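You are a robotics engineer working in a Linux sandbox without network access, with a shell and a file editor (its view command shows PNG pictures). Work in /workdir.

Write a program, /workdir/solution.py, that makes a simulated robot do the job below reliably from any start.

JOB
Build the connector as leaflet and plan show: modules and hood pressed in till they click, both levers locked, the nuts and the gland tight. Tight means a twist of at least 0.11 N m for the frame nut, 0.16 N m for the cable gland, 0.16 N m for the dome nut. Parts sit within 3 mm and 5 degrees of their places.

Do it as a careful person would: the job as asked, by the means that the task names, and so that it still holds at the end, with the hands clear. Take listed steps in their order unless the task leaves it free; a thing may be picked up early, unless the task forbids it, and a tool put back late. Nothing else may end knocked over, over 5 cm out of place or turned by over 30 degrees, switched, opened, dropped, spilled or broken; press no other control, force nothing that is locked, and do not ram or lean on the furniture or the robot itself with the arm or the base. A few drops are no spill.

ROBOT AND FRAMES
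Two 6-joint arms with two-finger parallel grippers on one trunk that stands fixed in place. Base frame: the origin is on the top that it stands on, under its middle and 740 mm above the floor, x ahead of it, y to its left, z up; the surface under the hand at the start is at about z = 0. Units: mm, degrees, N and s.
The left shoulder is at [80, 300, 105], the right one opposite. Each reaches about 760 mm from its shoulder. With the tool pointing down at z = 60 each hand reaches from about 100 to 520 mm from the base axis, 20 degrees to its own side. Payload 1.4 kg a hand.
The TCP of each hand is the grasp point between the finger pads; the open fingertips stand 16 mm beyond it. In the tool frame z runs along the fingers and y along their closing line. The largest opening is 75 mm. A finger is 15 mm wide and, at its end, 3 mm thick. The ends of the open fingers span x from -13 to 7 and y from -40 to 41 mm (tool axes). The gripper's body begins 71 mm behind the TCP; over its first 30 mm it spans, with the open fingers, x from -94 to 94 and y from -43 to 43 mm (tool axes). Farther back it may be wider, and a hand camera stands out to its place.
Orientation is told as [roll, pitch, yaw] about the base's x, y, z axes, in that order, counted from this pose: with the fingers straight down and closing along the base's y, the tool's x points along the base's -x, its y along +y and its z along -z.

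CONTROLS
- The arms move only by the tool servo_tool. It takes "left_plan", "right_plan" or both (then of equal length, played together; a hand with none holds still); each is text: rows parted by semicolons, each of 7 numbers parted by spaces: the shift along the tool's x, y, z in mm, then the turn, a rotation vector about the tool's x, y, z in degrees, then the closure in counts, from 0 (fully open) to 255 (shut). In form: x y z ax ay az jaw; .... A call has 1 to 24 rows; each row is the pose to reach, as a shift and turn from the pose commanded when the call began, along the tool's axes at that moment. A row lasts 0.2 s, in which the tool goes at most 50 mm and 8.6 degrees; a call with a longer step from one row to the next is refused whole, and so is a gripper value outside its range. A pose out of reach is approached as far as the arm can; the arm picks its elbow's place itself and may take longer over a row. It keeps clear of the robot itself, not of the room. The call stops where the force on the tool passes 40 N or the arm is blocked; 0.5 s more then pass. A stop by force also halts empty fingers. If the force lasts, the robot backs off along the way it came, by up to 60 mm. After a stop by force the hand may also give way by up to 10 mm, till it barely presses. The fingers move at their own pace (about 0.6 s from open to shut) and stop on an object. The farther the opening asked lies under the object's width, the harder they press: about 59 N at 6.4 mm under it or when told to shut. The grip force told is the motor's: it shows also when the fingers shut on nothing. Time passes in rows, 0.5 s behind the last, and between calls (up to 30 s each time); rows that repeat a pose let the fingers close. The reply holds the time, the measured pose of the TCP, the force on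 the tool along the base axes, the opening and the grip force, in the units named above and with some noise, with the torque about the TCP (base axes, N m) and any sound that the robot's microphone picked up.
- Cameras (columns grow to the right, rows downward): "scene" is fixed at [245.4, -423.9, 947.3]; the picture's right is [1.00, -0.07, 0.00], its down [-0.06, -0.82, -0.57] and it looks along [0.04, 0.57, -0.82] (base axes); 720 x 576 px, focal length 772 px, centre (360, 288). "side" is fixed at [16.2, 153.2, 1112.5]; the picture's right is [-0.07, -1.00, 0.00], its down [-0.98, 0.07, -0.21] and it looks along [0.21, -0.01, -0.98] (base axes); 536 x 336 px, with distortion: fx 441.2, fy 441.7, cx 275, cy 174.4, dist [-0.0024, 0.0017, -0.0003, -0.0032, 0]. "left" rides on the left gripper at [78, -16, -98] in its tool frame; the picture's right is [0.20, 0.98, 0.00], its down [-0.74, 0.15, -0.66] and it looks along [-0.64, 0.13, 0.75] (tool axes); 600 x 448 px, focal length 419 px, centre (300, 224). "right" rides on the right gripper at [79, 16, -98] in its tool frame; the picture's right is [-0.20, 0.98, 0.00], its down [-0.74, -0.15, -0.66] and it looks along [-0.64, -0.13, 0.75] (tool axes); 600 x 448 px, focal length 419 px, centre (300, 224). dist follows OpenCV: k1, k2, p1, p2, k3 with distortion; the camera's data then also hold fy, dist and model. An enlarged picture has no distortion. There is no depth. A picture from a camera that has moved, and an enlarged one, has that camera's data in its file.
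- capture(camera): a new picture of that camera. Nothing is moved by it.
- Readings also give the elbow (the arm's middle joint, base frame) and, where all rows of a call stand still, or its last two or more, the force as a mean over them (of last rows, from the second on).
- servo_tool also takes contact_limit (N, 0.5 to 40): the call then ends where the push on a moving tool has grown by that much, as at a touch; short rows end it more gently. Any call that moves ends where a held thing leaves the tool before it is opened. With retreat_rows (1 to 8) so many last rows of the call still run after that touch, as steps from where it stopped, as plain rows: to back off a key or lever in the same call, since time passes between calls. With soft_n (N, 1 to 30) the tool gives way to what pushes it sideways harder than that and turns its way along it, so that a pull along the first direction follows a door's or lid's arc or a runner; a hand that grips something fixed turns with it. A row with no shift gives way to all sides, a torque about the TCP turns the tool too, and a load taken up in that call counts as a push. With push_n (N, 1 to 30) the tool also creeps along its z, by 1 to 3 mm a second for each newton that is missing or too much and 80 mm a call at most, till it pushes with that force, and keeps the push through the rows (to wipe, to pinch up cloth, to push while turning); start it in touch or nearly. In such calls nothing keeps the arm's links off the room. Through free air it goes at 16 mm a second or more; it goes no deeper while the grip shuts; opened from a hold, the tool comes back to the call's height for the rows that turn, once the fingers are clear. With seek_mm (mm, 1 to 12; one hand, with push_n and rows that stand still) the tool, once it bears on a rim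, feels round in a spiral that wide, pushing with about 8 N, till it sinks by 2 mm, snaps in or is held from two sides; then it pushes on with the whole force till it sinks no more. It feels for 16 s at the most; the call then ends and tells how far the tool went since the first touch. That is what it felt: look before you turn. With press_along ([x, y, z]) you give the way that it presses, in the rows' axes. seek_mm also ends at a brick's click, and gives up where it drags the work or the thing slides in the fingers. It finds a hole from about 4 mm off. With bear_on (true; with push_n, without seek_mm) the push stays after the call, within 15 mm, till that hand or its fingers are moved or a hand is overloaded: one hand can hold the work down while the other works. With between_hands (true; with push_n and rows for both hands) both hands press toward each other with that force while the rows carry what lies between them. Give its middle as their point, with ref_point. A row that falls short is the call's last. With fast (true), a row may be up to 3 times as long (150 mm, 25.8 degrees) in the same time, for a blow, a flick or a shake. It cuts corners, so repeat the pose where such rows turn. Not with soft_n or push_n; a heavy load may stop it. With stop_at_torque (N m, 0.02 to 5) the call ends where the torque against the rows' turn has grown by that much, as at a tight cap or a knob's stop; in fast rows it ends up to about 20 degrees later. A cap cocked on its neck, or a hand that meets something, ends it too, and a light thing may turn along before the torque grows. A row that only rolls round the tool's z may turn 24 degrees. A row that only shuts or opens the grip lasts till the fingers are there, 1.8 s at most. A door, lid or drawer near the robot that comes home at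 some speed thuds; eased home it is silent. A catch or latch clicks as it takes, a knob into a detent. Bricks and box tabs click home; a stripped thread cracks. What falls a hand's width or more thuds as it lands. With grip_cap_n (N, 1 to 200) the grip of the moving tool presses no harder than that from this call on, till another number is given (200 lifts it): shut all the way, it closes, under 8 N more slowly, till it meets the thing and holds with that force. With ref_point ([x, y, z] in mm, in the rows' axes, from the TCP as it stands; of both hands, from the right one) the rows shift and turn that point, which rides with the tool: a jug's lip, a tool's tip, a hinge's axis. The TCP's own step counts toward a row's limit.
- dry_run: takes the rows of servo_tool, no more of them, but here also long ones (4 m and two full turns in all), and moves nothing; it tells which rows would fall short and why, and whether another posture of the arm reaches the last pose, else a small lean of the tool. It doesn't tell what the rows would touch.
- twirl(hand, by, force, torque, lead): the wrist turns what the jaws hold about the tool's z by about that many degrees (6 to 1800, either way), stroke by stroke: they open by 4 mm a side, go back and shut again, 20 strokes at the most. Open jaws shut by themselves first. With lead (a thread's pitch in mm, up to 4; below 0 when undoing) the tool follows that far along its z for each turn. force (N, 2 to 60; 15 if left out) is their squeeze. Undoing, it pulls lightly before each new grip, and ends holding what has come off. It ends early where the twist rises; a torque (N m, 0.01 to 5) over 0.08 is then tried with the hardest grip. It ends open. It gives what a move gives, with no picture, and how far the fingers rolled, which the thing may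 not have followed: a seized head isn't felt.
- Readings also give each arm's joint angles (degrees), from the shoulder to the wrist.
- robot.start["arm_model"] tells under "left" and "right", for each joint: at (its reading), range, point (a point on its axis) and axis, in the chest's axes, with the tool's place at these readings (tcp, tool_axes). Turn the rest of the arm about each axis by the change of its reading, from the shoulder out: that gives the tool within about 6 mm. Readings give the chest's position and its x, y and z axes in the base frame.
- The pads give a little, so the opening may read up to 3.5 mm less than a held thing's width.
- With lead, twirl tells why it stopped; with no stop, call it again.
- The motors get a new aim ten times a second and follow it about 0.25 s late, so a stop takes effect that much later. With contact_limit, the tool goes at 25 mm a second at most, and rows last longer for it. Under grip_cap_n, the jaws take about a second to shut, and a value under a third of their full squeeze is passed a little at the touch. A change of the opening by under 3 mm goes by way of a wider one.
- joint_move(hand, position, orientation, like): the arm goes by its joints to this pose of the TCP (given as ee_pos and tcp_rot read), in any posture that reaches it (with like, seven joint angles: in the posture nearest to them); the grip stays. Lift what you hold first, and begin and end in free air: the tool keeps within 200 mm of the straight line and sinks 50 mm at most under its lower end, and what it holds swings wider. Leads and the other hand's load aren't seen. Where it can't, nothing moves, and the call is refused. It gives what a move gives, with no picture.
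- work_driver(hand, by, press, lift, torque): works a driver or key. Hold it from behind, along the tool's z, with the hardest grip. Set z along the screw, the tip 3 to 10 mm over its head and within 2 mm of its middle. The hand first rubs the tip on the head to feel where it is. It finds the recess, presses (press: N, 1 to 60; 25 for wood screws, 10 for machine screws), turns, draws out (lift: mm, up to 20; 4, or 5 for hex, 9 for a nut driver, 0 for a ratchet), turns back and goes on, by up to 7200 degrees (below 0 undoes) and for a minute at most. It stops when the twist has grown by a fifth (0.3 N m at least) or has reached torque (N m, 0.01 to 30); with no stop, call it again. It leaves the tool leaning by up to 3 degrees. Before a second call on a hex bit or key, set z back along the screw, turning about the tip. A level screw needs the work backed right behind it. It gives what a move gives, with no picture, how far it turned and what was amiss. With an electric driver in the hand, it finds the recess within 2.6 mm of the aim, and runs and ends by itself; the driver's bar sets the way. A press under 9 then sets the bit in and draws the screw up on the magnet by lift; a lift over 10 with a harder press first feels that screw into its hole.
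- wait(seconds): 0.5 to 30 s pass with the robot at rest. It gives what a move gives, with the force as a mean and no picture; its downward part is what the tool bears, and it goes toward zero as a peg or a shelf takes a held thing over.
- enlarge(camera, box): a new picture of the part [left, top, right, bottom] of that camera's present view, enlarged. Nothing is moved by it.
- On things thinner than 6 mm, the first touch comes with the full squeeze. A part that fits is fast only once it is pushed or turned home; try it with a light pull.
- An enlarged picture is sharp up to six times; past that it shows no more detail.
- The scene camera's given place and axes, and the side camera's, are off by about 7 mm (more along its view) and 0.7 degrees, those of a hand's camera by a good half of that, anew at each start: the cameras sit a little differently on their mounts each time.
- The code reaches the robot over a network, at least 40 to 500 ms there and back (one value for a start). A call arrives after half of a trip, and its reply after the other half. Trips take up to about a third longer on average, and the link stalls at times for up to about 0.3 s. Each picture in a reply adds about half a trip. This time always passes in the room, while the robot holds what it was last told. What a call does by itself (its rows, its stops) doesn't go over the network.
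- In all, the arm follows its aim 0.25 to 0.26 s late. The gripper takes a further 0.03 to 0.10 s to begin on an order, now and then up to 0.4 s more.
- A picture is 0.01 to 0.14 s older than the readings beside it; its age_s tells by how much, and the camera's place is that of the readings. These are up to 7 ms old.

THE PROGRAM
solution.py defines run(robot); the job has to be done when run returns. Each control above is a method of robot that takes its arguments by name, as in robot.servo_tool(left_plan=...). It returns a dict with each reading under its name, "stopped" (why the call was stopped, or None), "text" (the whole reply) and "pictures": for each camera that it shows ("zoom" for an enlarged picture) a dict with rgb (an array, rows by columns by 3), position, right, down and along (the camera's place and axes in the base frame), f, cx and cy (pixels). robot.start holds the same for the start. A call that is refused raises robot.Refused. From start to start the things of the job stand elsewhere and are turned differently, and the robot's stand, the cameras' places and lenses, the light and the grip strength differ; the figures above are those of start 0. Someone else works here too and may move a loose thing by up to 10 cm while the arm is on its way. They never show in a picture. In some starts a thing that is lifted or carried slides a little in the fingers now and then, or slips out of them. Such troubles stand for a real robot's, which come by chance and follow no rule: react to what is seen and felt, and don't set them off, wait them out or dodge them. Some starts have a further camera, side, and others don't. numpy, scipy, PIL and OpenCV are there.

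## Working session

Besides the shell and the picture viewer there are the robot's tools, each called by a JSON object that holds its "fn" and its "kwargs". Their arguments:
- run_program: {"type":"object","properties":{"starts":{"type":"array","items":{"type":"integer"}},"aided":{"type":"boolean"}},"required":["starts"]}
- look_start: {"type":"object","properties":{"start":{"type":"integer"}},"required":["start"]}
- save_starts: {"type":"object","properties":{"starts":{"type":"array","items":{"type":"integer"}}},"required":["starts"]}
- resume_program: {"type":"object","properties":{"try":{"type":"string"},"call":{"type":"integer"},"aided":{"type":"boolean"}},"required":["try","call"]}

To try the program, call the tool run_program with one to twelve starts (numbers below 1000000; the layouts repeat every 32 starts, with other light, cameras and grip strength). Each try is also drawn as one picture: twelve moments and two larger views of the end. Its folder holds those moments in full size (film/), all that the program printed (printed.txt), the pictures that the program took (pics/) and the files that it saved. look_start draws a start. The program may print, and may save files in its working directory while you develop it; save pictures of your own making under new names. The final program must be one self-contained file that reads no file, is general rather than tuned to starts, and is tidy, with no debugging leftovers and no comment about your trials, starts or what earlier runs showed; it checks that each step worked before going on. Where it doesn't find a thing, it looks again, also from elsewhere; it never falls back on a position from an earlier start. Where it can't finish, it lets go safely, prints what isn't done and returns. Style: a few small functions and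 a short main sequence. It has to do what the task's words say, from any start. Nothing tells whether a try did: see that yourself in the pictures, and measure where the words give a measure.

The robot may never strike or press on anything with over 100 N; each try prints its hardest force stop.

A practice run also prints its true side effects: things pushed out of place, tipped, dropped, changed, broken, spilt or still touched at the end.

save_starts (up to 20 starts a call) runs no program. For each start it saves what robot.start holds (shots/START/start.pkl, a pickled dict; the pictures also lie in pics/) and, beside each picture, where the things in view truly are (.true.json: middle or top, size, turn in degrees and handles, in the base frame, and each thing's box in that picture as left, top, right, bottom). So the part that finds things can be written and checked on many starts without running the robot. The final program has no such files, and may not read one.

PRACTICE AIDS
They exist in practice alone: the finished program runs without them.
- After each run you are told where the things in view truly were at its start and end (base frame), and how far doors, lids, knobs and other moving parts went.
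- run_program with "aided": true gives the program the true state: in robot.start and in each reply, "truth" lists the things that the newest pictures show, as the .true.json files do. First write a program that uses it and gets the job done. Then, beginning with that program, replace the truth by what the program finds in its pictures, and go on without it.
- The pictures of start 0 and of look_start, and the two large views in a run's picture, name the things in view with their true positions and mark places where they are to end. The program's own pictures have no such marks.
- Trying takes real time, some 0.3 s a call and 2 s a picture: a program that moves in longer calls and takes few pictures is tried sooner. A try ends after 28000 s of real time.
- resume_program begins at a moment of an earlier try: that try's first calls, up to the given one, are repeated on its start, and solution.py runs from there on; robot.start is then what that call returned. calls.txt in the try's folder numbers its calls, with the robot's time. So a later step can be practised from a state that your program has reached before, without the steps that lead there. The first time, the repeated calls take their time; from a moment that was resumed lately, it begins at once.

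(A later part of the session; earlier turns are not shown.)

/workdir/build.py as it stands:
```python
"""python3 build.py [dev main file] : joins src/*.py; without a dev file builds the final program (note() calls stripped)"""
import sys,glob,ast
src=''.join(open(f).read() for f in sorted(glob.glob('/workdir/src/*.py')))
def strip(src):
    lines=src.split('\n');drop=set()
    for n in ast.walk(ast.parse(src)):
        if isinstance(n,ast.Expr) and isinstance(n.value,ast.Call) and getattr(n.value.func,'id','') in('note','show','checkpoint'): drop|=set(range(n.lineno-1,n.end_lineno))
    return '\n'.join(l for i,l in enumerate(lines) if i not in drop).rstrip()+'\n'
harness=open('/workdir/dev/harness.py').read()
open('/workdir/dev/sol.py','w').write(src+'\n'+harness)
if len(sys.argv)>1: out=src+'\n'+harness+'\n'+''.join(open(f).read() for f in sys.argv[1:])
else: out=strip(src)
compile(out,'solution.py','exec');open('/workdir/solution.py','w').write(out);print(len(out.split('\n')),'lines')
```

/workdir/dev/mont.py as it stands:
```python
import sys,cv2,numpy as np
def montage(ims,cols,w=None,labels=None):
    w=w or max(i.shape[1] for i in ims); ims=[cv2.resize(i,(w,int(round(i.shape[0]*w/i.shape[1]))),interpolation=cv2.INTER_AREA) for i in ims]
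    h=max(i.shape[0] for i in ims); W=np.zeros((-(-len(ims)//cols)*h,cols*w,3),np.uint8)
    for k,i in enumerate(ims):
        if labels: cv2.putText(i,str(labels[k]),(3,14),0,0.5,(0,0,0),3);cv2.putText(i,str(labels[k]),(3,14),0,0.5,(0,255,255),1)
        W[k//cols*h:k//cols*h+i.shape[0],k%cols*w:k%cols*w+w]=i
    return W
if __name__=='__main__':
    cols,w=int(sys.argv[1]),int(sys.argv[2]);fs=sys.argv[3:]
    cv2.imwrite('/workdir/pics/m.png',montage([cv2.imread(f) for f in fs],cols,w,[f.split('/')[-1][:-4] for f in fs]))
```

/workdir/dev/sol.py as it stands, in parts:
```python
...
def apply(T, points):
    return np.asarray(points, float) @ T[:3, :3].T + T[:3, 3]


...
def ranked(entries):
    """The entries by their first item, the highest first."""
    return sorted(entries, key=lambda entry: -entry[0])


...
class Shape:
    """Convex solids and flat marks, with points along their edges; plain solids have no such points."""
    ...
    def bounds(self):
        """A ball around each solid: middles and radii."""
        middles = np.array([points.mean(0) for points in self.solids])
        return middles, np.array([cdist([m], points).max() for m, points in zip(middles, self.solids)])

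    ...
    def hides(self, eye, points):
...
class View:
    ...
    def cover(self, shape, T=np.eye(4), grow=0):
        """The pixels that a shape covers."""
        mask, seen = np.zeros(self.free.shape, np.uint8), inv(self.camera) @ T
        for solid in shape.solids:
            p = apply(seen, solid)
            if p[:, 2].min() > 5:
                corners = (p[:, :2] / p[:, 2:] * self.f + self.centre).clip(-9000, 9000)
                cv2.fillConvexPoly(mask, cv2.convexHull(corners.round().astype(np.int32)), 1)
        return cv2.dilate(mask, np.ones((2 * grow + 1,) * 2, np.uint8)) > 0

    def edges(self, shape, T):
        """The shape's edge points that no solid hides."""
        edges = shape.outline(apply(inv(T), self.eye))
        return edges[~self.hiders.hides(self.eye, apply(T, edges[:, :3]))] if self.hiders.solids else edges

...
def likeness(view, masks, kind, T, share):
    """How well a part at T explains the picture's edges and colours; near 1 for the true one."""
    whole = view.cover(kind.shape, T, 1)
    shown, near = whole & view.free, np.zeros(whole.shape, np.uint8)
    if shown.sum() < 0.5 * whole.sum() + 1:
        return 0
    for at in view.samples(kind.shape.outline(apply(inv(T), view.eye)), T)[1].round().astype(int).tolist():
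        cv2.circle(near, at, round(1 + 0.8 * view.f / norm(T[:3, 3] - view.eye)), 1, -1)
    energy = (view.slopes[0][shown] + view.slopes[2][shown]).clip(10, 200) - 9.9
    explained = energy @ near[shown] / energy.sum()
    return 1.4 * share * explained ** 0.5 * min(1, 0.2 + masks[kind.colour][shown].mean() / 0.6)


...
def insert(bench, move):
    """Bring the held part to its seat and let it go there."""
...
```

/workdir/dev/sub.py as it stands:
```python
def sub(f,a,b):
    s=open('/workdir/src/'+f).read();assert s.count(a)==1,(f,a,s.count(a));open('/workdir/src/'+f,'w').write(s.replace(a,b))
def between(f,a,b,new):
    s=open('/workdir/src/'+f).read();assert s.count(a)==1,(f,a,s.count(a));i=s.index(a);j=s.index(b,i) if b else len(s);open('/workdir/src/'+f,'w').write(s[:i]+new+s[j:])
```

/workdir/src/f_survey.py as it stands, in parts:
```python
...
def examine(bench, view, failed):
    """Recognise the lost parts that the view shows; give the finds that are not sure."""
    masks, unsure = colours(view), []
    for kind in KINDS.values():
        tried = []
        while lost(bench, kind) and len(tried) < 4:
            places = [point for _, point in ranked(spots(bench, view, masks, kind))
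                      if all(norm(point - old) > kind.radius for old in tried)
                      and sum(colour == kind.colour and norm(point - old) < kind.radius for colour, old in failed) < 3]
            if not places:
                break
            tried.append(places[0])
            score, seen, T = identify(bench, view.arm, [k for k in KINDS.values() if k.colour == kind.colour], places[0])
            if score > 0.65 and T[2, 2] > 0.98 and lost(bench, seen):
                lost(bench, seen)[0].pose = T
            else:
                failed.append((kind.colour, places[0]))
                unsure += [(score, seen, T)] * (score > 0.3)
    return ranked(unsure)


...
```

```bash
cd /workdir && cat src/h_build.py; cat dev/harness.py dev/m_full.py dev/res.py
```

```text
# ---------------------------------------------------------------- building in

def assembly(bench, but=None):
    """The base with the parts that are built in, in the base's frame."""
    shape = bench.base.shape
    for part in bench.parts:
        if part.seat is not None and part is not but:
            shape = shape.plus(part.shape, part.seat)
    return shape


def look_at_work(bench, view, but=None):
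    """The base's pose as this view shows it, which makes up for what is left of the arm's errors."""
    work = assembly(bench, but)
    T, share, _ = view.fit(work, bench.base.pose, leeway((3, 3, 2, 0.6, 0.6, 0.6)), (12, 8, 6, 4, 3, 2, 2))
    note('work', share, gap(bench.base.pose, T))
    show('work', view, (work, T))
    if share < 0.25:
        raise Trouble('the work cannot be made out')
    return T


def line_up(bench, arm, seat):
    """Look at the held part and at the work; give the part's pose at its seat."""
    part = arm.load
    view = arm.look(apply(bench.base.pose @ seat, part.kind.middle + (0, 0, 10)), max(75, part.kind.radius + 25))
    look_at_load(view)
    return look_at_work(bench, view) @ seat


def line_up_hood(bench, arm, seat):
    """The hood hides the work, so it is held to either side while looking."""
    above, home, shifts = arm.tool(), bench.base.pose @ seat, []
    for side in SIDES:
        aside = pose(*70 * side * home[:3, 0]) @ above
        if spare(arm.joints(aside)) > 1 and bench.clearance(arm, arm.joints(aside), bench.obstacles()) > 8:
            arm.line(aside)
            shifts.append(gap(home, line_up(bench, arm, seat)))
    return home @ pose(*np.mean(shifts, 0)) if shifts else line_up(bench, arm, seat)


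def lower(arm, home):
    """Lower the held part from just above the work to its release height; tell whether it got there."""
    kind, T = arm.load.kind, home @ inv(arm.load.in_hand)

    def height():
        return (inv(home) @ arm.tool() @ arm.load.in_hand)[2, 3]

    arm.settle(pose(z=kind.clear) @ T, 0.5)
    for z in np.linspace(kind.clear, kind.release - 2, int((kind.clear - kind.release) / 7) + 2)[1:]:
        if height() > z:
            arm.line(pose(z=z) @ T, 40)
        note('lower', z, height(), gap(home, arm.tool() @ arm.load.in_hand), arm.force)
        if height() > z + 4:
            arm.anchor()
            arm.drive([arm.aim] * 3, push_n=6, seek_mm=4, press_along=(-arm.tool()[2, :3]).round(3).tolist())
            note('seek', height(), gap(home, arm.tool() @ arm.load.in_hand), arm.force)
            if height() > z + 5:
                return False
            T = pose(z=-height()) @ arm.tool()
    return True


def insert(bench, move):
    """Bring the held part to its seat and let it go there."""
    arm, part = move.arm, move.part
    seat = inv(bench.base.pose) @ pose(z=-part.kind.release) @ move.goal
    bench.go(arm, arm.joints(pose(z=part.kind.clear + 20) @ bench.base.pose @ seat @ inv(part.in_hand)))
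    bench.listen()
    for _ in range(3):
        if part.name == 'hood':
            home = line_up_hood(bench, arm, seat)
            arm.settle(pose(z=part.kind.clear + 12) @ home @ inv(part.in_hand), 2)
        else:
            arm.settle(pose(z=part.kind.clear + 2) @ line_up(bench, arm, seat) @ inv(part.in_hand), 1, 3)
            home = line_up(bench, arm, seat)
        if lower(arm, home):
            release(arm)
            part.seat, part.pose = seat, bench.base.pose @ seat
            return
        arm.line(pose(z=part.kind.clear + 20) @ home @ inv(part.in_hand))
    raise Trouble(f'the {part.name} does not go in')


def look_at_seated(bench, arm, part):
    """Measure a part that is built in; give the pose of its seat and how far above that it stands."""
    kind = part.kind
    view = arm.look(apply(part.pose, kind.middle), max(75, kind.radius + 25))
    view.hiders = Shape().plus(part.shape, part.pose)
    base = look_at_work(bench, view, part)
    view.hiders, home = Shape().plus(assembly(bench, part), base), base @ part.seat
    guesses = [home @ pose(z=z, rz=yaw) for z in range(0, int(kind.release) + 6, 2)
               for yaw in (range(0, 60, 10) if kind.period == 60 else (0,))]
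    T, share, _ = max((view.fit(part.shape, T, leeway((0.6, 0.6, 3, 1, 1, 5)), (6, 4, 3, 2)) for T in guesses),
                      key=lambda fit: fit[1])
    note('seated', part.name, share, gap(home, T))
    show('seated', view, (part.shape, T))
    if share < 0.3:
        lose(part, 'is not in its place')
    if kind.period == 60:
        part.seat = part.seat @ pose(rz=gap(home, T)[5])
    return home, gap(home, T)[2]


def next_move(bench, part, seat, patient):
    """The next move that brings a part toward its seat, and whether it is the last one."""
    kind = part.kind
    move = plan_move(bench, part, [pose(z=kind.release) @ bench.base.pose @ seat], kind.clear + 20 - kind.release)
    if move is None or patient and slant(move.goal @ move.grasp) > 30:
        hop = plan_hop(bench, part) or not move and plan_room(bench, part)
        if hop:
            return hop, False
    if move is None:
        raise Trouble(f'the fingers cannot get at the {part.name}')
    return move, True


def place(bench, name, seat):
    """Build a part of this name in, by way of the table where it cannot be done at once."""
    for hops in range(8):
        search(bench)
        parts = [part for part in bench.parts if part.name == name and part.seat is None]
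        part = max(parts, key=lambda part: part.pose[2, 2] - norm(part.pose[:3, 3] - bench.base.pose[:3, 3]) / 999)
        move, last = next_move(bench, part, seat, hops < 3)
        note('move', name, last, move.part.name, move.arm.name, move.jaws, slant(move.part.pose @ move.grasp), slant(move.goal @ move.grasp), move.goal[:3, 3])
        take(bench, move)
        if last:
            insert(bench, move)
            look_at_seated(bench, move.arm, part)
            return part
        set_down(bench, move)
    raise Trouble(f'the {name} could not be brought within reach')


def hover(bench, arm, T, width):
    """Go to a place behind the tool pose T, leaning where the arm cannot get straight above it."""
    obstacles = bench.obstacles()
    poses = [T @ about((0, 0, 8), (0, lean, 0)) @ pose(z=-HOVER) for lean in range(-40, 41, 8)]
    _, back = best_of((strain(arm, back), back) for back in poses
                      if strain(arm, back) < np.inf and bench.clearance(arm, arm.joints(back), obstacles, 75) > 6)
    if back is None:
        raise Trouble(f'the {arm.name} arm cannot get above the work')
    if norm(gap(arm.tool(), back)[:3]) > 60 or np.abs(arm.joints(back) - arm.q).max() > 45:
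        bench.call_up(arm)
        arm.set_jaws(width)
        bench.go(arm, arm.joints(back))
    else:
        arm.line(back)
        arm.set_jaws(width)
    return back


def press_home(bench, part):
    """Press on a part's top with the fingertips till it clicks."""
    width, obstacles = 29 * (part.name == 'hood'), bench.obstacles(part)
    tops = [part.pose @ pose(z=2 * part.kind.middle[2] + 2, rz=yaw) @ leaning(lean, 0)
            for yaw, lean in product(range(0, 360, 90), (0, 9, -9, 18, -18, 27, -27))]
    cost, arm, top = best_of((effort(bench, arm, T, (width, width), 15, obstacles) + (arm is not bench.busy), arm, T)
                             for arm, T in product(bench.able(), tops))
    if cost == np.inf:
        raise Trouble(f'the fingers cannot get on the {part.name}')
    for force in (22, 28, 34):
        back = hover(bench, arm, pose(z=10) @ top, 50)
        home, height = look_at_seated(bench, arm, part)
        if height < (2 if bench.heard('snap') else 0.8 if force > 22 else -9):
            return
        T = home @ inv(part.pose) @ top
        arm.set_jaws(width)
        arm.settle(pose(z=max(height, 0) + 3) @ T, 0.8, 3)
        arm.line(pose(z=-45) @ T, 50, contact_limit=force)
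        note('pressed', gap(T, arm.tool()), arm.force, arm.sounds)
        arm.line(back)
        if bench.heard('snap'):
            return
    raise Trouble(f'the {part.name} does not click in')


# ---------------------------------------------------------------- screwing and locking

THREADS = {'frame nut': (6.1, 16, 22), 'gland': (3, 31.5, 19), 'dome nut': (3, 36, 14)}  # turns, grip's width and height


def widest_arc(bench, part, width, height):
    """The arm that can make the longest clockwise stroke on a part, and the tool's poses in the part's frame."""
    obstacles, best = bench.obstacles(part), (-5, None, None)
    for lean, arm in product((0, 8, -8, 16, -16), bench.able()):
        arc, cost = [], abs(lean) / 2 + 3 * (arm is not bench.busy)
        for turn in range(0, -600, -8) if cost - 26 < best[0] else ():
            G = pose(z=height, rz=turn) @ leaning(lean)
            low, high = (arm.joints(pose(z=z) @ part.pose @ G) for z in (0, part.kind.release))
            free = min(spare(low), spare(high)) > 2 and bench.clearance(arm, low, obstacles, width + 16, PARKED) > 1.5
            arc = arc[-25:] + [(G, low[5])] if free else []
            if arc:
                best = best_of([best, (cost - len(arc) + abs(arc[0][1] + low[5]) / 200, arm, [G for G, _ in arc])])
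    if best[1] is None:
        raise Trouble(f'there is no room to turn the {part.name}')
    return best[1:]


def nearest(arm, poses):
    return int(np.argmin([norm(gap(arm.tool(), T)[3:]) for T in poses]))


def stroke(arm, poses, width):
    """Take a new grip and turn along the poses; give how far it turned, and whether the twist stopped it for good."""
    arm.trace(poses[nearest(arm, poses)::-1])
    arm.settle(poses[0], 1, 2)
    arm.set_jaws(0)
    note('grip', arm.opening, gap(arm.tool(), poses[0]))
    at = short = 0
    while at < len(poses) - 3 and short < 2:
        before = arm.tool()
        free = arm.trace([pose(z=-1.5) @ T for T in poses[at + 1:]], stop_at_torque=0.28)
        note('stroke', norm(gap(before, arm.tool())[3:]), free)
        short = short + 1 if not free and norm(gap(before, arm.tool())[3:]) < 15 else 0
        at = len(poses) - 1 if free else nearest(arm, poses)
    arm.set_jaws(width + 16)
    return 8 * at, short == 2


def screw(bench, part):
    """Turn a part down its thread till the twist stops it at its seat."""
    turns, width, height = THREADS[part.name]
    arm, arc = widest_arc(bench, part, width, height)
    note('arc', arm.name, len(arc))
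    tight = False
    for _ in range(5):
        back = hover(bench, arm, part.pose @ arc[len(arc) // 2], width + 30)
        home, above = look_at_seated(bench, arm, part)
        if tight and above < 1.5:
            return
        home, turned = pose(*home[:3, 3] - part.pose[:3, 3]) @ part.pose, 0
        arm.set_jaws(width + 16)
        arm.line(home @ pose(z=max(above, 0) + 12) @ arc[len(arc) // 2])
        while True:
            poses = [home @ pose(z=max(0, above - part.kind.release * turned / 360 / turns)) @ G for G in arc]
            arm.settle(poses[nearest(arm, poses)], 2, 1 * (turned == 0))
            by, tight = stroke(arm, poses, width)
            turned += by + 1
            if tight or turned > 360 * (turns + 2):
                break
        note('screwed', turned / 360, tight)
        tight = True
        arm.trace([poses[k] for k in np.linspace(nearest(arm, poses), len(arc) // 2, 14).round().astype(int)])
        arm.line(back)
    raise Trouble(f'the {part.name} does not screw down')


def look_at_lever(bench, arm, side):
    """Give the base's pose, and note how far the lever on that side is raised."""
    view = arm.look()
    base = look_at_work(bench, view)
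    view.hiders = Shape().plus(BASE, base).plus(HOOD, base @ pose(z=58.5))
    fits = [(view.fit(LEVER, base @ lever_pose(side, raised), leeway([0.4] * 6), (4, 3, 2))[1], raised)
            for raised in np.arange(0, 36, 2.5)]
    bench.raised[side] = max(fits)[1]
    bench.base.shape = base_shape(bench.raised[1], bench.raised[-1])
    note('lever', side, np.array(fits)[:, 0], bench.raised)
    show('lever', view, (LEVER, base @ lever_pose(side, bench.raised[side])))
    return base


def lock(bench, side):
    """Take a lever by its cheeks and lift it till it clicks."""
    def grip(raised, G):
        return pose(*apply(lever_pose(side, raised), (0, 99, 37)), rz=90 - 90 * side) @ G

    obstacles = bench.obstacles()
    holds = [pose(rz=90 * way) @ leaning(lean * way) for lean, way in product((5, 15, 25, 35), SIDES)]
    cost, arm, G = best_of((sum(effort(bench, arm, bench.base.pose @ grip(raised, G), (66, 73), 5, obstacles)
                                for raised in (0, 35)) + (arm is not bench.busy), arm, G)
                           for arm, G in product(bench.able(), holds))
    if cost == np.inf:
        raise Trouble('the fingers cannot get at a lever')
    bench.call_up(arm)
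    arm.set_jaws(75)
    bench.go(arm, arm.joints(bench.base.pose @ grip(0, G) @ pose(z=-HOVER)))
    bench.listen()
    for _ in range(4):
        base = look_at_lever(bench, arm, side)
        if bench.raised[side] > (29 if bench.heard('click') else 34):
            return
        T = base @ grip(bench.raised[side], G)
        arm.settle(T @ pose(z=-25), 1.5, 3)
        arm.settle(T, 1, 3)
        arm.set_jaws(0)
        arm.anchor()
        base = arm.tool() @ inv(grip(bench.raised[side], G))
        for raised in range(int(bench.raised[side]) + 8, 85, 6):
            free = arm.follow([arm.joints(base @ grip(raised, G))], 40)
            if not free or bench.heard('click') or norm(arm.force) > 30 or arm.opening < 50:
                break
        note('lifted', raised, arm.force, arm.sounds)
        arm.anchor()
        arm.set_jaws(75)
        arm.line(arm.tool() @ pose(z=-HOVER))
    raise Trouble('a lever does not lock')


# ---------------------------------------------------------------- the job

MODULES = ('power', 'air', 'signal', 'signal', 'air', 'power')  # in the plan's order
PARTS = ('frame', 'frame nut', 'frame nut', *(f'{sort} module' for sort in MODULES), 'hood', 'gland', 'bung', 'dome nut')


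def fit_in(bench, name, seat):
    """Build a part in and make it fast, going on from where an earlier attempt stopped."""
    there = [part for part in bench.parts if part.seat is not None and norm(part.seat[:3, 3] - seat[:3, 3]) < 1]
    part = there[0] if there else place(bench, name, seat)
    if name in THREADS:
        screw(bench, part)
    elif name == 'hood' or 'module' in name:
        press_home(bench, part)


def steps(bench):
    """The leaflet's steps. The modules go in from the end at which the fingers' wide side passes no neighbour."""
    slots = list(zip('FEDCBA', MODULES, SLOTS))[::-bench.nearest().side]
    nuts = [(f'frame nut {k}', fit_in, 'frame nut', pose(0, side * STUD, 70)) for k, side in enumerate(SIDES, 1)]
    return [('frame', fit_in, 'frame', pose(z=56)), *nuts, *nuts,
            *[(f'module {letter}', fit_in, f'{sort} module', pose(0, y, 60, rz=90)) for letter, sort, y in slots],
            ('hood', fit_in, 'hood', pose(z=58.5)), ('left lever', lock, 1), ('right lever', lock, -1),
            ('gland', fit_in, 'gland', pose(z=115.7)), ('bung', fit_in, 'bung', pose(z=125.3)),
            ('dome nut', fit_in, 'dome nut', pose(z=135))]


def persist(bench, action, *arguments):
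    """Do a step, and after any trouble recover and try it again."""
    for left in reversed(range(6)):
        try:
            recover(bench)
            return action(bench, *arguments)
        except (Trouble, bench.robot.Refused) as trouble:
            print(f'Trouble: {trouble}')
            note('TROUBLE', trouble)
            if not left:
                raise


def withdraw(bench):
    """Let go of what is held and park both arms."""
    for action in (recover, *[lambda bench, arm=arm: bench.go(arm, PARKED) for arm in bench.arms]):
        try:
            action(bench)
        except (Trouble, bench.robot.Refused) as trouble:
            print(f'Trouble: {trouble}')


def run(robot):
    bench = Bench(robot)
    bench.parts = [Part(KINDS[name]) for name in PARTS]
    todo = [('the whole job',)]
    try:
        survey(bench, calibrate(bench))
        todo = steps(bench)
        while todo:
            checkpoint('%02d' % (17 - len(todo)), bench)
            persist(bench, *todo[0][1:])
            todo.pop(0)
        print('The connector is built.')
    except (Trouble, robot.Refused) as trouble:
        print(f'Not done, as {trouble}: {", ".join(step[0] for step in todo)}.')
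    finally:
        withdraw(bench)
# ==== dev harness
import sys, pickle, time, io, os, traceback
sys.path.insert(0,'/workdir/dev')
from logr import Log
DEV={'out':None,'robot':None,'n':0}
def _fmt(a):
    if isinstance(a,(float,np.floating)): return '%.2f'%a
    if isinstance(a,np.ndarray): return '['+' '.join(('%.2f'%v if abs(v)<10 else '%.1f'%v) for v in a.ravel())+']'
    return str(a)
def note(*a):
    print(('#%d '%DEV['robot'].n if DEV['robot'] else '')+' '.join(_fmt(x) for x in a),file=DEV['out'] or sys.stdout,flush=True)
def draw(view,items,k=1):
    im=cv2.resize(view.rgb[:,:,::-1],None,fx=k,fy=k,interpolation=cv2.INTER_CUBIC)
    for i,(shape,T) in enumerate(items):
        if T is None: continue
        for u in view.samples(view.edges(shape,T),T)[1]: cv2.circle(im,tuple(((u+.5)*k*16-8).astype(int).tolist()),10,((0,255,0),(255,0,255),(0,255,255))[i%3],-1,cv2.LINE_AA,4)
    return im
def show(name,view,*items):
    if DEV['robot']:
        cv2.imwrite('s%04d_%s.jpg'%(DEV['robot'].n,name),draw(view,items))
        with open('views.pkl','ab') as f: pickle.dump(dict(n=DEV['robot'].n,name=name,png=cv2.imencode('.png',view.rgb)[1],f=view.f,c=view.centre,camera=view.camera,tool=view.tool,q=view.q,opening=view.arm.opening,hand=view.arm.name,poses=[T for _,T in items]),f)
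def saved_views(run):
    f=open(f'/workdir/runs/{run}/views.pkl','rb')
    while True:
        try: d=pickle.load(f)
        except EOFError: return
        yield d
def as_view(d):
    v=View(dict(rgb=cv2.imdecode(d['png'],1),f=d['f'],cx=d['c'][0]+.5,cy=d['c'][1]+.5),d['camera']);v.tool=d['tool'];v.q=d['q'];v.arm=type('A',(),dict(opening=d['opening'],name=d['hand']))
    v.free=~v.cover(finger_shape(round(d['opening'])),v.tool,3);return v
class _P(pickle.Pickler):
    def persistent_id(s,o):
        if o is DEV['robot']: return 'robot'
        if isinstance(o,dict) and 'pictures' in o: return 'none'
        if isinstance(o,(Shape,)) or type(o).__name__=='Kind':
            for k,v in globals().items():
                if v is o: return 'G'+k
            for k,v in KINDS.items():
                if v is o: return 'K'+k
        if isinstance(o,type) and o.__name__ in globals() and globals()[o.__name__] is o and o.__module__==Arm.__module__: return 'G'+o.__name__
class _U(pickle.Unpickler):
    def persistent_load(s,k): return DEV['robot'] if k=='robot' else None if k=='none' else KINDS[k[1:]] if k[0]=='K' else globals()[k[1:]]
def checkpoint(name,bench):
    if DEV['robot']:
        with open('ck_%s.pkl'%name,'wb') as f: _P(f).dump(bench)
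        note('CHECKPOINT',name,'clock',DEV['robot'].clock,'cpu',time.process_time())
def restore(path):
    b=_U(open(path,'rb')).load()
    return b
def begin(robot,n=0):
    robot=Log(robot);robot.n=n;DEV.update(out=open('dbg.txt','w'),robot=robot);return robot
NAMES={'module frame':'frame','connector hood':'hood','cable gland':'gland','sealing bung':'bung'}
def start_no(): return int(os.getcwd().split('start')[-1].split('_')[0])
def true_base(lay):
    from ortho import BY
    return pose(348.5,-231,rz=45) if lay==15 else pose(283,-10 if lay==26 else BY[lay])
def from_truth(bench,lay):
    TR=pickle.load(open('/workdir/truth_all.pkl','rb'))[lay];W=bench.base.pose@inv(true_base(lay))
    bench.fixtures=[t for t in bench.fixtures if t.name!='unsurveyed']
    for t in TR:
        n=NAMES.get(t['name'],t['name'])
        if n in KINDS: bench.parts.append(Part(KINDS[n],W@pose(*t['centre'][:2],t['foot_top_z'][0],rz=t['yaw']-90*(n in('frame','hood')))))
        if n in('leaflet','module plan'): bench.fixtures.append(Thing(n,LEAFLET if n=='leaflet' else PLAN,W@pose(*t['centre'][:2],rz=t['yaw']+90)@pose(-t['size'][1]/2)))
def resume(robot,path,n):
    robot=begin(robot,n);bench=restore(path)
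    for a in bench.arms:
        if a.name+'_ee_pos' in robot.start: a.read(robot.start)
        if a.name+'_ee_pos' in robot.start: a.anchor()
    return robot,bench
def extras(r):
    d={k:(v[:110] if isinstance(v,str) else v) for k,v in r.items() if not any(k.startswith(x) for x in('left_','right_','chest','text','pictures','truth','left joints','right joints','stopped in','clock','arm_model')) and v is not None}
    w=DEV.get('watch')
    if w and 'truth' in r: d['T']=[(*map(int,t['centre']),*((t['now'],) if 'now' in t else (int(t['yaw']),t['tilt']))) for t in r['truth'] if any(n in t['name'] for n in w) and t['centre'][2]>30]
    return d
def offline(run,ck):
    R=type('R',(),dict(n=0,Refused=Exception));DEV['robot']=R;b=restore(f'/workdir/runs/{run}/ck_{ck}.pkl');DEV['robot']=None;return b
def why(bench,arm,q,opening=None):
    hand,links=arm.balls(q,opening);balls=np.vstack([hand,links[6:]-(0,0,0,8)]);out=[]
    for n,s,T in [('mast',MAST,np.eye(4))]+[(t.name,t.shape,t.pose) for t in bench.fixtures+bench.parts if t.pose is not None]:
        d=Shape().plus(s,T).distance(balls[:,:3])-balls[:,3];out.append((round(d.min(),1),n,int(d.argmin())-len(hand)))
    o=bench.other(arm);return sorted(out)[:3],round(ball_gap(balls,np.vstack(o.balls(o.q))[-51:])-10),round(ball_gap(hand,links[:9])+10),round(spare(q))
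_run=run
def run(robot):
    robot=begin(robot)
    try: _run(robot)
    except Exception: traceback.print_exc(file=sys.stdout)
    print('calls',robot.n,'clock',robot.clock,'cpu %.0f'%time.process_time())
"""python3 dev/res.py run step : build a solution that resumes that run at the checkpoint"""
import sys,glob,re,os
run=glob.glob('/workdir/runs/'+sys.argv[1]+'*')[0];k=sys.argv[2]
n=int(re.search(r'#(\d+) CHECKPOINT '+k,open(run+'/dbg.txt').read()).group(1));last=int(sys.argv[3]) if len(sys.argv)>3 else 99
open('/workdir/dev/m_res.py','w').write(f'''
def run(robot):
    robot,bench=resume(robot,'{run}/ck_{k}.pkl',{n})
    try:
        todo=steps(bench)
        for k in range({int(k)},min({last},len(todo))):
            checkpoint('%02d'%k,bench);persist(bench,*todo[k][1:])
        print('built');withdraw(bench)
    except Exception: traceback.print_exc(file=sys.stdout)
    print('calls',robot.n,'clock',robot.clock,'cpu %.0f'%time.process_time())
''')
os.system('cd /workdir && python3 build.py dev/m_res.py');print(os.path.basename(run),n)
```

```bash
cd /workdir && python3 - <<'E'
import sys;sys.path.insert(0,'dev')
from sub import *
sub('src/f_survey.py',"                unsure += [(score, seen, T)] * (score > 0.3)\n    return ranked(unsure)","                unsure.append((score, seen, T))\n    return ranked(find for find in unsure if find[0] > 0.3)")
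E
python3 build.py dev/m_full.py; cat dev/logr.py; cat build.py
```

```text
1819 lines
import pickle,sys,atexit,time,numpy as np
np.set_printoptions(precision=2,suppress=True,linewidth=200)
class Log:
    """wraps the robot, logs every call to log.pkl"""
    def __init__(s,robot):
        s.r=robot;s.start=robot.start;s.Refused=robot.Refused;s.n=0;s.f=open('log.pkl','wb');s.tag='';s.put('start',{},robot.start)
    def put(s,name,kw,r):
        d={k:v for k,v in r.items() if k!='pictures'}
        d['pictures']={c:{k:v for k,v in p.items() if k!='rgb'} for c,p in r.get('pictures',{}).items()}
        pickle.dump((s.n,name,kw,d,s.tag),s.f);s.f.flush();s.last=r;s.clock=r.get('clock',s.__dict__.get('clock',0))
    def __getattr__(s,name):
        def call(**kw):
            s.n+=1
            r=getattr(s.r,name)(**kw);s.put(name,kw,r);return r
        return call
def load(run):
    out=[];f=open(run+'/log.pkl','rb')
    while True:
        try: out.append(pickle.load(f))
        except EOFError: return out
def views(run):
    import cv2,glob
    out=[];last=None
    for n,name,kw,d,tag in load(run):
        if 'left_ee_pos' in d: last=d
        if name=='start': continue
        for c,p in d['pictures'].items():
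            out.append(dict(p,n=n,cam=kw.get('camera'),zoom=c=='zoom',file=f'{run}/pics/{n:03d}_{c}.png',read=last,tag=tag,truth=d.get('truth')))
    fs=sorted([f for f in glob.glob(run+'/pics/*.png') if not f.split('/')[-1].startswith('000_')],key=lambda f:int(f.split('/')[-1].split('_')[0]))
    for v,f in zip(out,fs): v['file']=f
    return out
def rgb(v):
    import cv2
    if 'rgb' not in v: v['rgb']=cv2.imread(v['file'])[:,:,::-1].copy()
    return v
"""python3 build.py [dev main file] : joins src/*.py; without a dev file builds the final program (note() calls stripped)"""
import sys,glob,ast
src=''.join(open(f).read() for f in sorted(glob.glob('/workdir/src/*.py')))
def strip(src):
    lines=src.split('\n');drop=set()
    for n in ast.walk(ast.parse(src)):
        if isinstance(n,ast.Expr) and isinstance(n.value,ast.Call) and getattr(n.value.func,'id','') in('note','show','checkpoint'): drop|=set(range(n.lineno-1,n.end_lineno))
    return '\n'.join(l for i,l in enumerate(lines) if i not in drop).rstrip()+'\n'
harness=open('/workdir/dev/harness.py').read()
open('/workdir/dev/sol.py','w').write(src+'\n'+harness)
if len(sys.argv)>1: out=src+'\n'+harness+'\n'+''.join(open(f).read() for f in sys.argv[1:])
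else: out=strip(src)
compile(out,'solution.py','exec');open('/workdir/solution.py','w').write(out);print(len(out.split('\n')),'lines')Traceback (most recent call last):
  File "<stdin>", line 3, in <module>
  File "/workdir/dev/sub.py", line 2, in sub
    s=open('/workdir/src/'+f).read();assert s.count(a)==1,(f,a,s.count(a));open('/workdir/src/'+f,'w').write(s.replace(a,b))
      ~~~~^^^^^^^^^^^^^^^^^^^
FileNotFoundError: [Errno 2] No such file or directory: '/workdir/src/src/f_survey.py'
```

{"fn": "run_program", "kwargs": {"starts": [2], "aided": true}}

```text
start 2: the program ran to its end; ended at 117 s after 67 calls; force stops 0; side effects: none; picture: runs/039_start2/film.png
truly, at the start (base frame, mm): module frame middle [154.0, 510.0, 11.0], turned -153.0 degrees; sealing bung middle [360.0, -59.0, 20.0], turned 168.0 degrees; frame nut middle [150.0, 201.0, 13.0], turned -148.0 degrees; frame nut middle [262.0, 372.0, 13.0], turned -77.0 degrees; power module middle [189.0, 132.0, 18.0], turned 57.0 degrees; air module middle [346.0, 340.0, 18.0], turned 125.0 degrees; signal module middle [466.0, -124.0, 18.0], turned -35.0 degrees; signal module middle [343.0, -200.0, 18.0], turned -15.0 degrees; air module middle [371.0, -112.0, 18.0], turned -104.0 degrees; power module middle [381.0, 228.0, 18.0], turned -90.0 degrees; connector hood middle [363.0, 460.0, 33.0], turned -97.0 degrees; cable gland middle [428.0, 298.0, 16.0], turned 140.0 degrees; dome nut middle [139.0, 35.0, 11.0], turned -68.0 degrees; left locking lever middle [283.0, 279.0, 41.0], turned to 35.0 degrees (shut 0.0, open 35.0); leaflet middle [582.0, 404.0, 133.0], turned -95.0 degrees; right locking lever middle [283.0, 101.0, 41.0], turned to 35.0 degrees (shut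 0.0, open 35.0)
truly, at the end (base frame, mm): module frame middle [154.0, 510.0, 11.0], turned -153.0 degrees; sealing bung middle [360.0, -59.0, 20.0], turned 168.0 degrees; frame nut middle [150.0, 201.0, 13.0], turned -148.0 degrees; frame nut middle [262.0, 372.0, 13.0], turned -77.0 degrees; power module middle [189.0, 132.0, 18.0], turned 57.0 degrees; air module middle [346.0, 340.0, 18.0], turned 125.0 degrees; signal module middle [466.0, -124.0, 18.0], turned -35.0 degrees; signal module middle [343.0, -200.0, 18.0], turned -15.0 degrees; air module middle [371.0, -112.0, 18.0], turned -104.0 degrees; power module middle [381.0, 228.0, 18.0], turned -90.0 degrees; connector hood middle [363.0, 460.0, 33.0], turned -97.0 degrees; cable gland middle [428.0, 298.0, 16.0], turned 140.0 degrees; dome nut middle [139.0, 35.0, 11.0], turned -68.0 degrees
truly, parts that move: left locking lever turns from 0 (shut) to 35 (open) degrees: 35 at the start, 35 to 35 on the way, 35 at the end; right locking lever turns from 0 (shut) to 35 (open) degrees: 35 at the start, 35 to 35 on the way, 35 at the end
Traceback (most recent call last):
  File "solution.py", line 1816, in run
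    try: _run(robot)
         ~~~~^^^^^^^
  File "solution.py", line 1719, in run
    survey(bench, calibrate(bench))
    ~~~~~~^^^^^^^^^^^^^^^^^^^^^^^^^
  File "solution.py", line 1162, in survey
    search(bench)
    ~~~~~~^^^^^^^
  File "solution.py", line 1142, in search
    for _, kind, T in examine(bench, view, failed):
                      ~~~~~~~^^^^^^^^^^^^^^^^^^^^^
  File "solution.py", line 1116, in examine
    unsure += [(score, seen, T)] * (score > 0.3)
              ~~~~~~~~~~~~~~~~~~~^~~~~~~~~~~~~~~
TypeError: can't multiply sequence by non-int of type 'numpy.bool'
calls 67 clock 116.7 cpu 16
```

```bash
cd /workdir && cat dev/sub.py; python3 - <<'E'
import sys;sys.path.insert(0,'dev')
from sub import *
sub('f_survey.py',"                unsure += [(score, seen, T)] * (score > 0.3)\n    return ranked(unsure)","                unsure.append((score, seen, T))\n    return ranked(find for find in unsure if find[0] > 0.3)")
E
python3 build.py dev/m_full.py
```

```text
def sub(f,a,b):
    s=open('/workdir/src/'+f).read();assert s.count(a)==1,(f,a,s.count(a));open('/workdir/src/'+f,'w').write(s.replace(a,b))
def between(f,a,b,new):
    s=open('/workdir/src/'+f).read();assert s.count(a)==1,(f,a,s.count(a));i=s.index(a);j=s.index(b,i) if b else len(s);open('/workdir/src/'+f,'w').write(s[:i]+new+s[j:])
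1819 lines
```

{"fn": "run_program", "kwargs": {"starts": [2], "aided": true}}

```text
start 2: the program ran to its end; ended at 173 s after 97 calls; force stops 0; side effects: none; picture: runs/040_start2/film.png
truly, at the start (base frame, mm): module frame middle [154.0, 510.0, 11.0], turned -153.0 degrees; sealing bung middle [360.0, -59.0, 20.0], turned 168.0 degrees; frame nut middle [150.0, 201.0, 13.0], turned -148.0 degrees; frame nut middle [262.0, 372.0, 13.0], turned -77.0 degrees; power module middle [189.0, 132.0, 18.0], turned 57.0 degrees; air module middle [346.0, 340.0, 18.0], turned 125.0 degrees; signal module middle [466.0, -124.0, 18.0], turned -35.0 degrees; signal module middle [343.0, -200.0, 18.0], turned -15.0 degrees; air module middle [371.0, -112.0, 18.0], turned -104.0 degrees; power module middle [381.0, 228.0, 18.0], turned -90.0 degrees; connector hood middle [363.0, 460.0, 33.0], turned -97.0 degrees; cable gland middle [428.0, 298.0, 16.0], turned 140.0 degrees; dome nut middle [139.0, 35.0, 11.0], turned -68.0 degrees; left locking lever middle [283.0, 279.0, 41.0], turned to 35.0 degrees (shut 0.0, open 35.0); leaflet middle [582.0, 404.0, 133.0], turned -95.0 degrees; right locking lever middle [283.0, 101.0, 41.0], turned to 35.0 degrees (shut 0.0, open 35.0)
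truly, at the end (base frame, mm): module frame middle [154.0, 510.0, 11.0], turned -153.0 degrees; sealing bung middle [360.0, -59.0, 20.0], turned 168.0 degrees; frame nut middle [150.0, 201.0, 13.0], turned -148.0 degrees; frame nut middle [262.0, 372.0, 13.0], turned -77.0 degrees; power module middle [189.0, 132.0, 18.0], turned 57.0 degrees; air module middle [346.0, 340.0, 18.0], turned 125.0 degrees; signal module middle [466.0, -124.0, 18.0], turned -35.0 degrees; signal module middle [343.0, -200.0, 18.0], turned -15.0 degrees; air module middle [371.0, -112.0, 18.0], turned -104.0 degrees; power module middle [381.0, 228.0, 18.0], turned -90.0 degrees; connector hood middle [363.0, 460.0, 33.0], turned -97.0 degrees; cable gland middle [428.0, 298.0, 16.0], turned 140.0 degrees; dome nut middle [139.0, 35.0, 11.0], turned -68.0 degrees
truly, parts that move: left locking lever turns from 0 (shut) to 35 (open) degrees: 35 at the start, 35 to 35 on the way, 35 at the end; right locking lever turns from 0 (shut) to 35 (open) degrees: 35 at the start, 35 to 35 on the way, 35 at the end
Trouble: the fingers cannot get at the frame
Trouble: the fingers cannot get at the frame
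Trouble: the fingers cannot get at the frame
Trouble: the fingers cannot get at the frame
Trouble: the fingers cannot get at the frame
Trouble: the fingers cannot get at the frame
Not done, as the fingers cannot get at the frame: frame, frame nut 1, frame nut 2, frame nut 1, frame nut 2, module A, module B, module C, module D, module E, module F, hood, left lever, right lever, gland, bung, dome nut.
calls 97 clock 173.4 cpu 44
```

```bash
cd /workdir && grep -v -E 'drive|sighting|lower|stroke|grip ' runs/040_start2/dbg.txt | cut -c1-170
```

```text
#7 mount left [0.89 0.89 0.88] [2.62 -3.13 0.35 0.34 0.42 -0.07]
#15 mount right [0.88 0.87 0.88] [1.44 1.72 0.15 -0.20 -0.11 0.71]
#19 base? 0.65 [290.0 194.1 -2.37] -1.40
#39 calibrated left 12 [-0.04 -0.01 -2.52 0.24 -0.95 0.00 -0.00 0.21 0.25 0.94 -0.84 1.46] [277.1 186.5 0.00]
#59 calibrated right 11 [-1.24 -0.92 4.14 -0.13 -0.10 0.30 1.85 0.60 0.37 -2.97 3.76 2.76] [281.6 193.7 0.00]
#59 board leaflet 139.40 0.75 [2.25 3.33] [205.9 218.0 1.02 0.58 -0.10 -3.57]
#59 board plan 139.00 0.84 [3.20 2.28] [245.3 -216.3 3.29 -0.24 -0.00 7.30]
#59 sweep [0.00 105.0 10.0] 2340 False
#62 sweep [30.0 -45.0 10.0] 2322 [-21.9 -12.0 116.1 79.3 43.4 84.2]
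#63 identify ['hood', 'frame'] [488.9 249.6 38.7] -> 0.55 frame -0.00
#64 identify ['hood', 'frame'] [504.4 248.2 13.2] -> 0.13 frame 1.00
#65 identify ['frame nut'] [148.1 202.3 15.1] -> 0.98 frame nut 1.00
#66 identify ['air module'] [349.9 349.0 21.5] -> 0.93 air module 1.00
#67 identify ['signal module'] [183.9 126.0 21.5] -> 0.24 signal module -1.00
#68 identify ['power module', 'dome nut'] [148.2 42.9 21.5] -> 0.73 dome nut 1.00
#69 identify ['power module', 'dome nut'] [501.6 245.0 21.5] -> 0.18 power module 1.00
#70 identify ['power module', 'dome nut'] [191.9 139.1 21.5] -> 1.08 power module 1.00
#71 identify ['power module', 'dome nut'] [429.5 308.8 21.5] -> 0.15 dome nut 1.00
#72 identify ['gland'] [431.4 311.9 18.0] -> 0.71 gland 1.00
#75 identify ['frame'] [486.5 246.4 72.2] -> 0.59 frame 1.00
#77 sweep [-30.0 255.0 10.0] 1944 [-53.0 -33.6 113.3 81.1 73.2 80.8]
#78 identify ['hood', 'frame'] [372.3 472.0 38.7] -> 0.59 hood 1.00
#79 identify ['frame nut'] [257.4 377.3 15.1] -> 0.75 frame nut 1.00
#82 identify ['hood'] [356.2 467.8 32.6] -> 0.68 hood 1.00
#85 sweep [120.0 -255.0 10.0] 1544 [3.35 5.78 94.6 70.1 45.2 66.1]
#86 identify ['bung'] [362.9 -54.9 23.4] -> 0.77 bung 1.00
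#87 identify ['air module'] [375.4 -105.9 21.5] -> 1.04 air module 1.00
#88 identify ['signal module'] [473.2 -112.5 21.5] -> 0.85 signal module 1.00
#89 identify ['signal module'] [350.3 -196.8 21.5] -> 0.96 signal module 1.00
#92 sweep [-150.0 -330.0 10.0] 1329 [53.4 10.8 88.1 67.6 48.7 68.9]
#94 sweep [120.0 225.0 10.0] 1023 [-39.9 4.88 86.2 78.1 63.4 97.8]
#95 identify ['power module', 'dome nut'] [381.1 240.0 21.5] -> 1.08 power module 1.00
#95 CHECKPOINT 00 clock 156.50 cpu 33.94
#95 TROUBLE the fingers cannot get at the frame
#95 TROUBLE the fingers cannot get at the frame
#95 TROUBLE the fingers cannot get at the frame
#95 TROUBLE the fingers cannot get at the frame
#95 TROUBLE the fingers cannot get at the frame
#95 TROUBLE the fingers cannot get at the frame
```

```bash
cd /workdir && python3 dev/mont.py 3 1500 runs/040_start2/s0062_sweep.jpg runs/040_start2/s0063_identify.jpg runs/040_start2/s0075_identify.jpg runs/040_start2/s0077_sweep.jpg runs/040_start2/s0078_identify.jpg runs/040_start2/s0082_identify.jpg
```

```text
(no output)
```

View /workdir/pics/m.png

```text
read_image /workdir/pics/m.png failed: ret.returncode=1, ret.stderr=b'convert: the picture is 4500x2240 pixels; each side may be at most 4096\n'
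```

```bash
cd /workdir && python3 dev/mont.py 3 560 runs/040_start2/s0062_sweep.jpg runs/040_start2/s0063_identify.jpg runs/040_start2/s0075_identify.jpg runs/040_start2/s0077_sweep.jpg runs/040_start2/s0078_identify.jpg runs/040_start2/s0082_identify.jpg
```

```text
(no output)
```

View /workdir/pics/m.png

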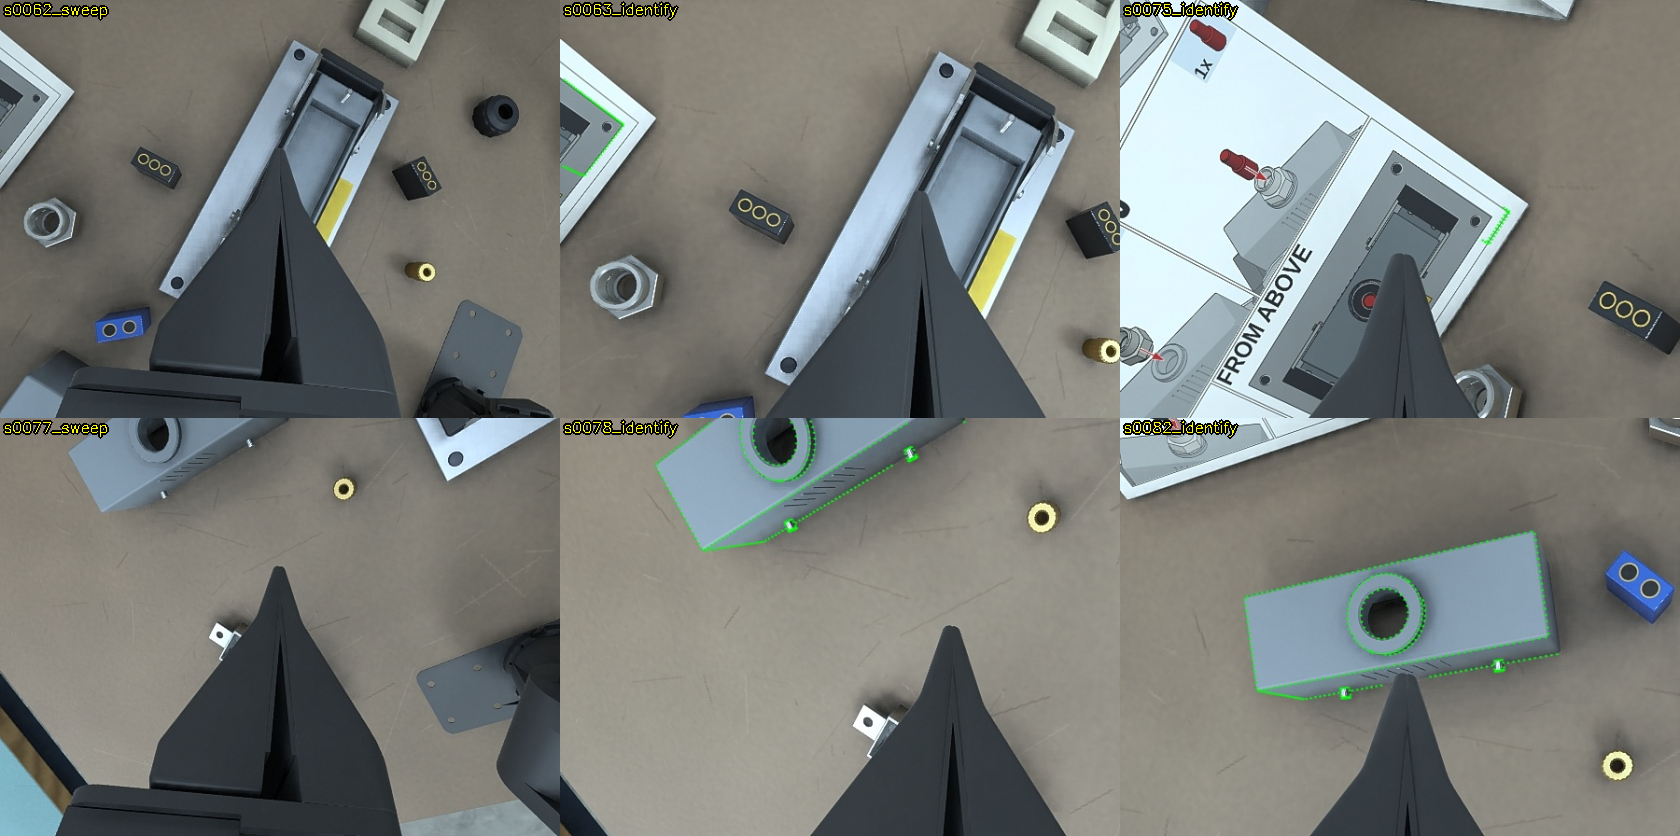

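```bash
cd /workdir && python3 - <<'E'
import sys;sys.path.insert(0,'dev')
from sub import *
sub('b_view.py',"""            if p[:, 2].min() > 5:
                corners =""","""            ahead, behind = p[p[:, 2] > 30], p[p[:, 2] <= 30, None]
            if len(ahead):
                cuts = ahead + (behind - ahead) * (30 - ahead[:, 2:]) / (behind - ahead)[..., 2:]
                p = np.vstack([ahead, *cuts])
                corners =""")
sub('f_survey.py',"""    if shown.sum() < 0.5 * whole.sum() + 1:
        return 0
""","""    hidden = view.hiders.hides(view.eye, apply(T, (kind.corners + kind.middle) / 2)).mean()
    if shown.sum() < 0.5 * whole.sum() + 1 or hidden > 0.6:
        return 0
""")
E
python3 build.py dev/m_full.py; python3 - <<'E'
import sys;sys.path.insert(0,'/workdir/dev')
from sol import *
print(Shape().bounds if 0 else '')
try: print(Shape().hides(np.zeros(3),np.ones((3,3))))
except Exception as e: print('ERR',e)
E
```

```text
1823 lines

ERR operands could not be broadcast together with shapes (0,) (3,) 
```

```bash
cd /workdir && python3 - <<'E'
import sys;sys.path.insert(0,'dev')
from sub import *
sub('a_geometry.py',"middles = np.array([points.mean(0) for points in self.solids])","middles = np.reshape([points.mean(0) for points in self.solids], (-1, 3))")
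sub('b_view.py',"return edges[~self.hiders.hides(self.eye, apply(T, edges[:, :3]))] if self.hiders.solids else edges","return edges[~self.hiders.hides(self.eye, apply(T, edges[:, :3]))]")
E
python3 build.py dev/m_full.py; python3 - <<'E'
import sys;sys.path.insert(0,'/workdir/dev')
from sol import *
print(Shape().hides(np.zeros(3),np.ones((3,3))))
E
```

```text
1823 lines
[False False False]
```

{"fn": "run_program", "kwargs": {"starts": [2], "aided": true}}

```text
start 2: the program ran to its end; ended at 1516 s after 1001 calls; force stops 0; side effects: none; picture: runs/041_start2/film.png
truly, at the start (base frame, mm): module frame middle [154.0, 510.0, 11.0], turned -153.0 degrees; sealing bung middle [360.0, -59.0, 20.0], turned 168.0 degrees; frame nut middle [150.0, 201.0, 13.0], turned -148.0 degrees; frame nut middle [262.0, 372.0, 13.0], turned -77.0 degrees; power module middle [189.0, 132.0, 18.0], turned 57.0 degrees; air module middle [346.0, 340.0, 18.0], turned 125.0 degrees; signal module middle [466.0, -124.0, 18.0], turned -35.0 degrees; signal module middle [343.0, -200.0, 18.0], turned -15.0 degrees; air module middle [371.0, -112.0, 18.0], turned -104.0 degrees; power module middle [381.0, 228.0, 18.0], turned -90.0 degrees; connector hood middle [363.0, 460.0, 33.0], turned -97.0 degrees; cable gland middle [428.0, 298.0, 16.0], turned 140.0 degrees; dome nut middle [139.0, 35.0, 11.0], turned -68.0 degrees; left locking lever middle [283.0, 279.0, 41.0], turned to 35.0 degrees (shut 0.0, open 35.0); leaflet middle [582.0, 404.0, 133.0], turned -95.0 degrees; right locking lever middle [283.0, 101.0, 41.0], turned to 35.0 degrees (shut 0.0, open 35.0)
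truly, at the end (base frame, mm): module frame middle [283.0, 190.0, 67.0], turned 90.0 degrees; sealing bung middle [283.0, 190.0, 145.0], turned 163.0 degrees; frame nut middle [283.0, 254.0, 83.0], turned 164.0 degrees; power module middle [283.0, 147.0, 78.0], turned 90.0 degrees; signal module middle [283.0, 198.0, 78.0], turned 90.0 degrees; signal module middle [283.0, 181.0, 78.0], turned 90.0 degrees; air module middle [283.0, 164.0, 78.0], turned -90.0 degrees; power module middle [283.0, 232.0, 78.0], turned -90.0 degrees; connector hood middle [283.0, 190.0, 91.0], turned 90.0 degrees; cable gland middle [283.0, 190.0, 131.0], turned 59.0 degrees; dome nut middle [283.0, 190.0, 146.0], turned -40.0 degrees; left locking lever middle [283.0, 272.0, 66.0], turned to 0.0 degrees (shut 0.0, open 35.0)
truly, parts that move: left locking lever turns from 0 (shut) to 35 (open) degrees: 35 at the start, -0 to 35 on the way, 0 at the end; right locking lever turns from 0 (shut) to 35 (open) degrees: 35 at the start, -0 to 35 on the way, 0 at the end
Trouble: no free way for the left arm
The connector is built.
calls 1001 clock 1515.7 cpu 76
```

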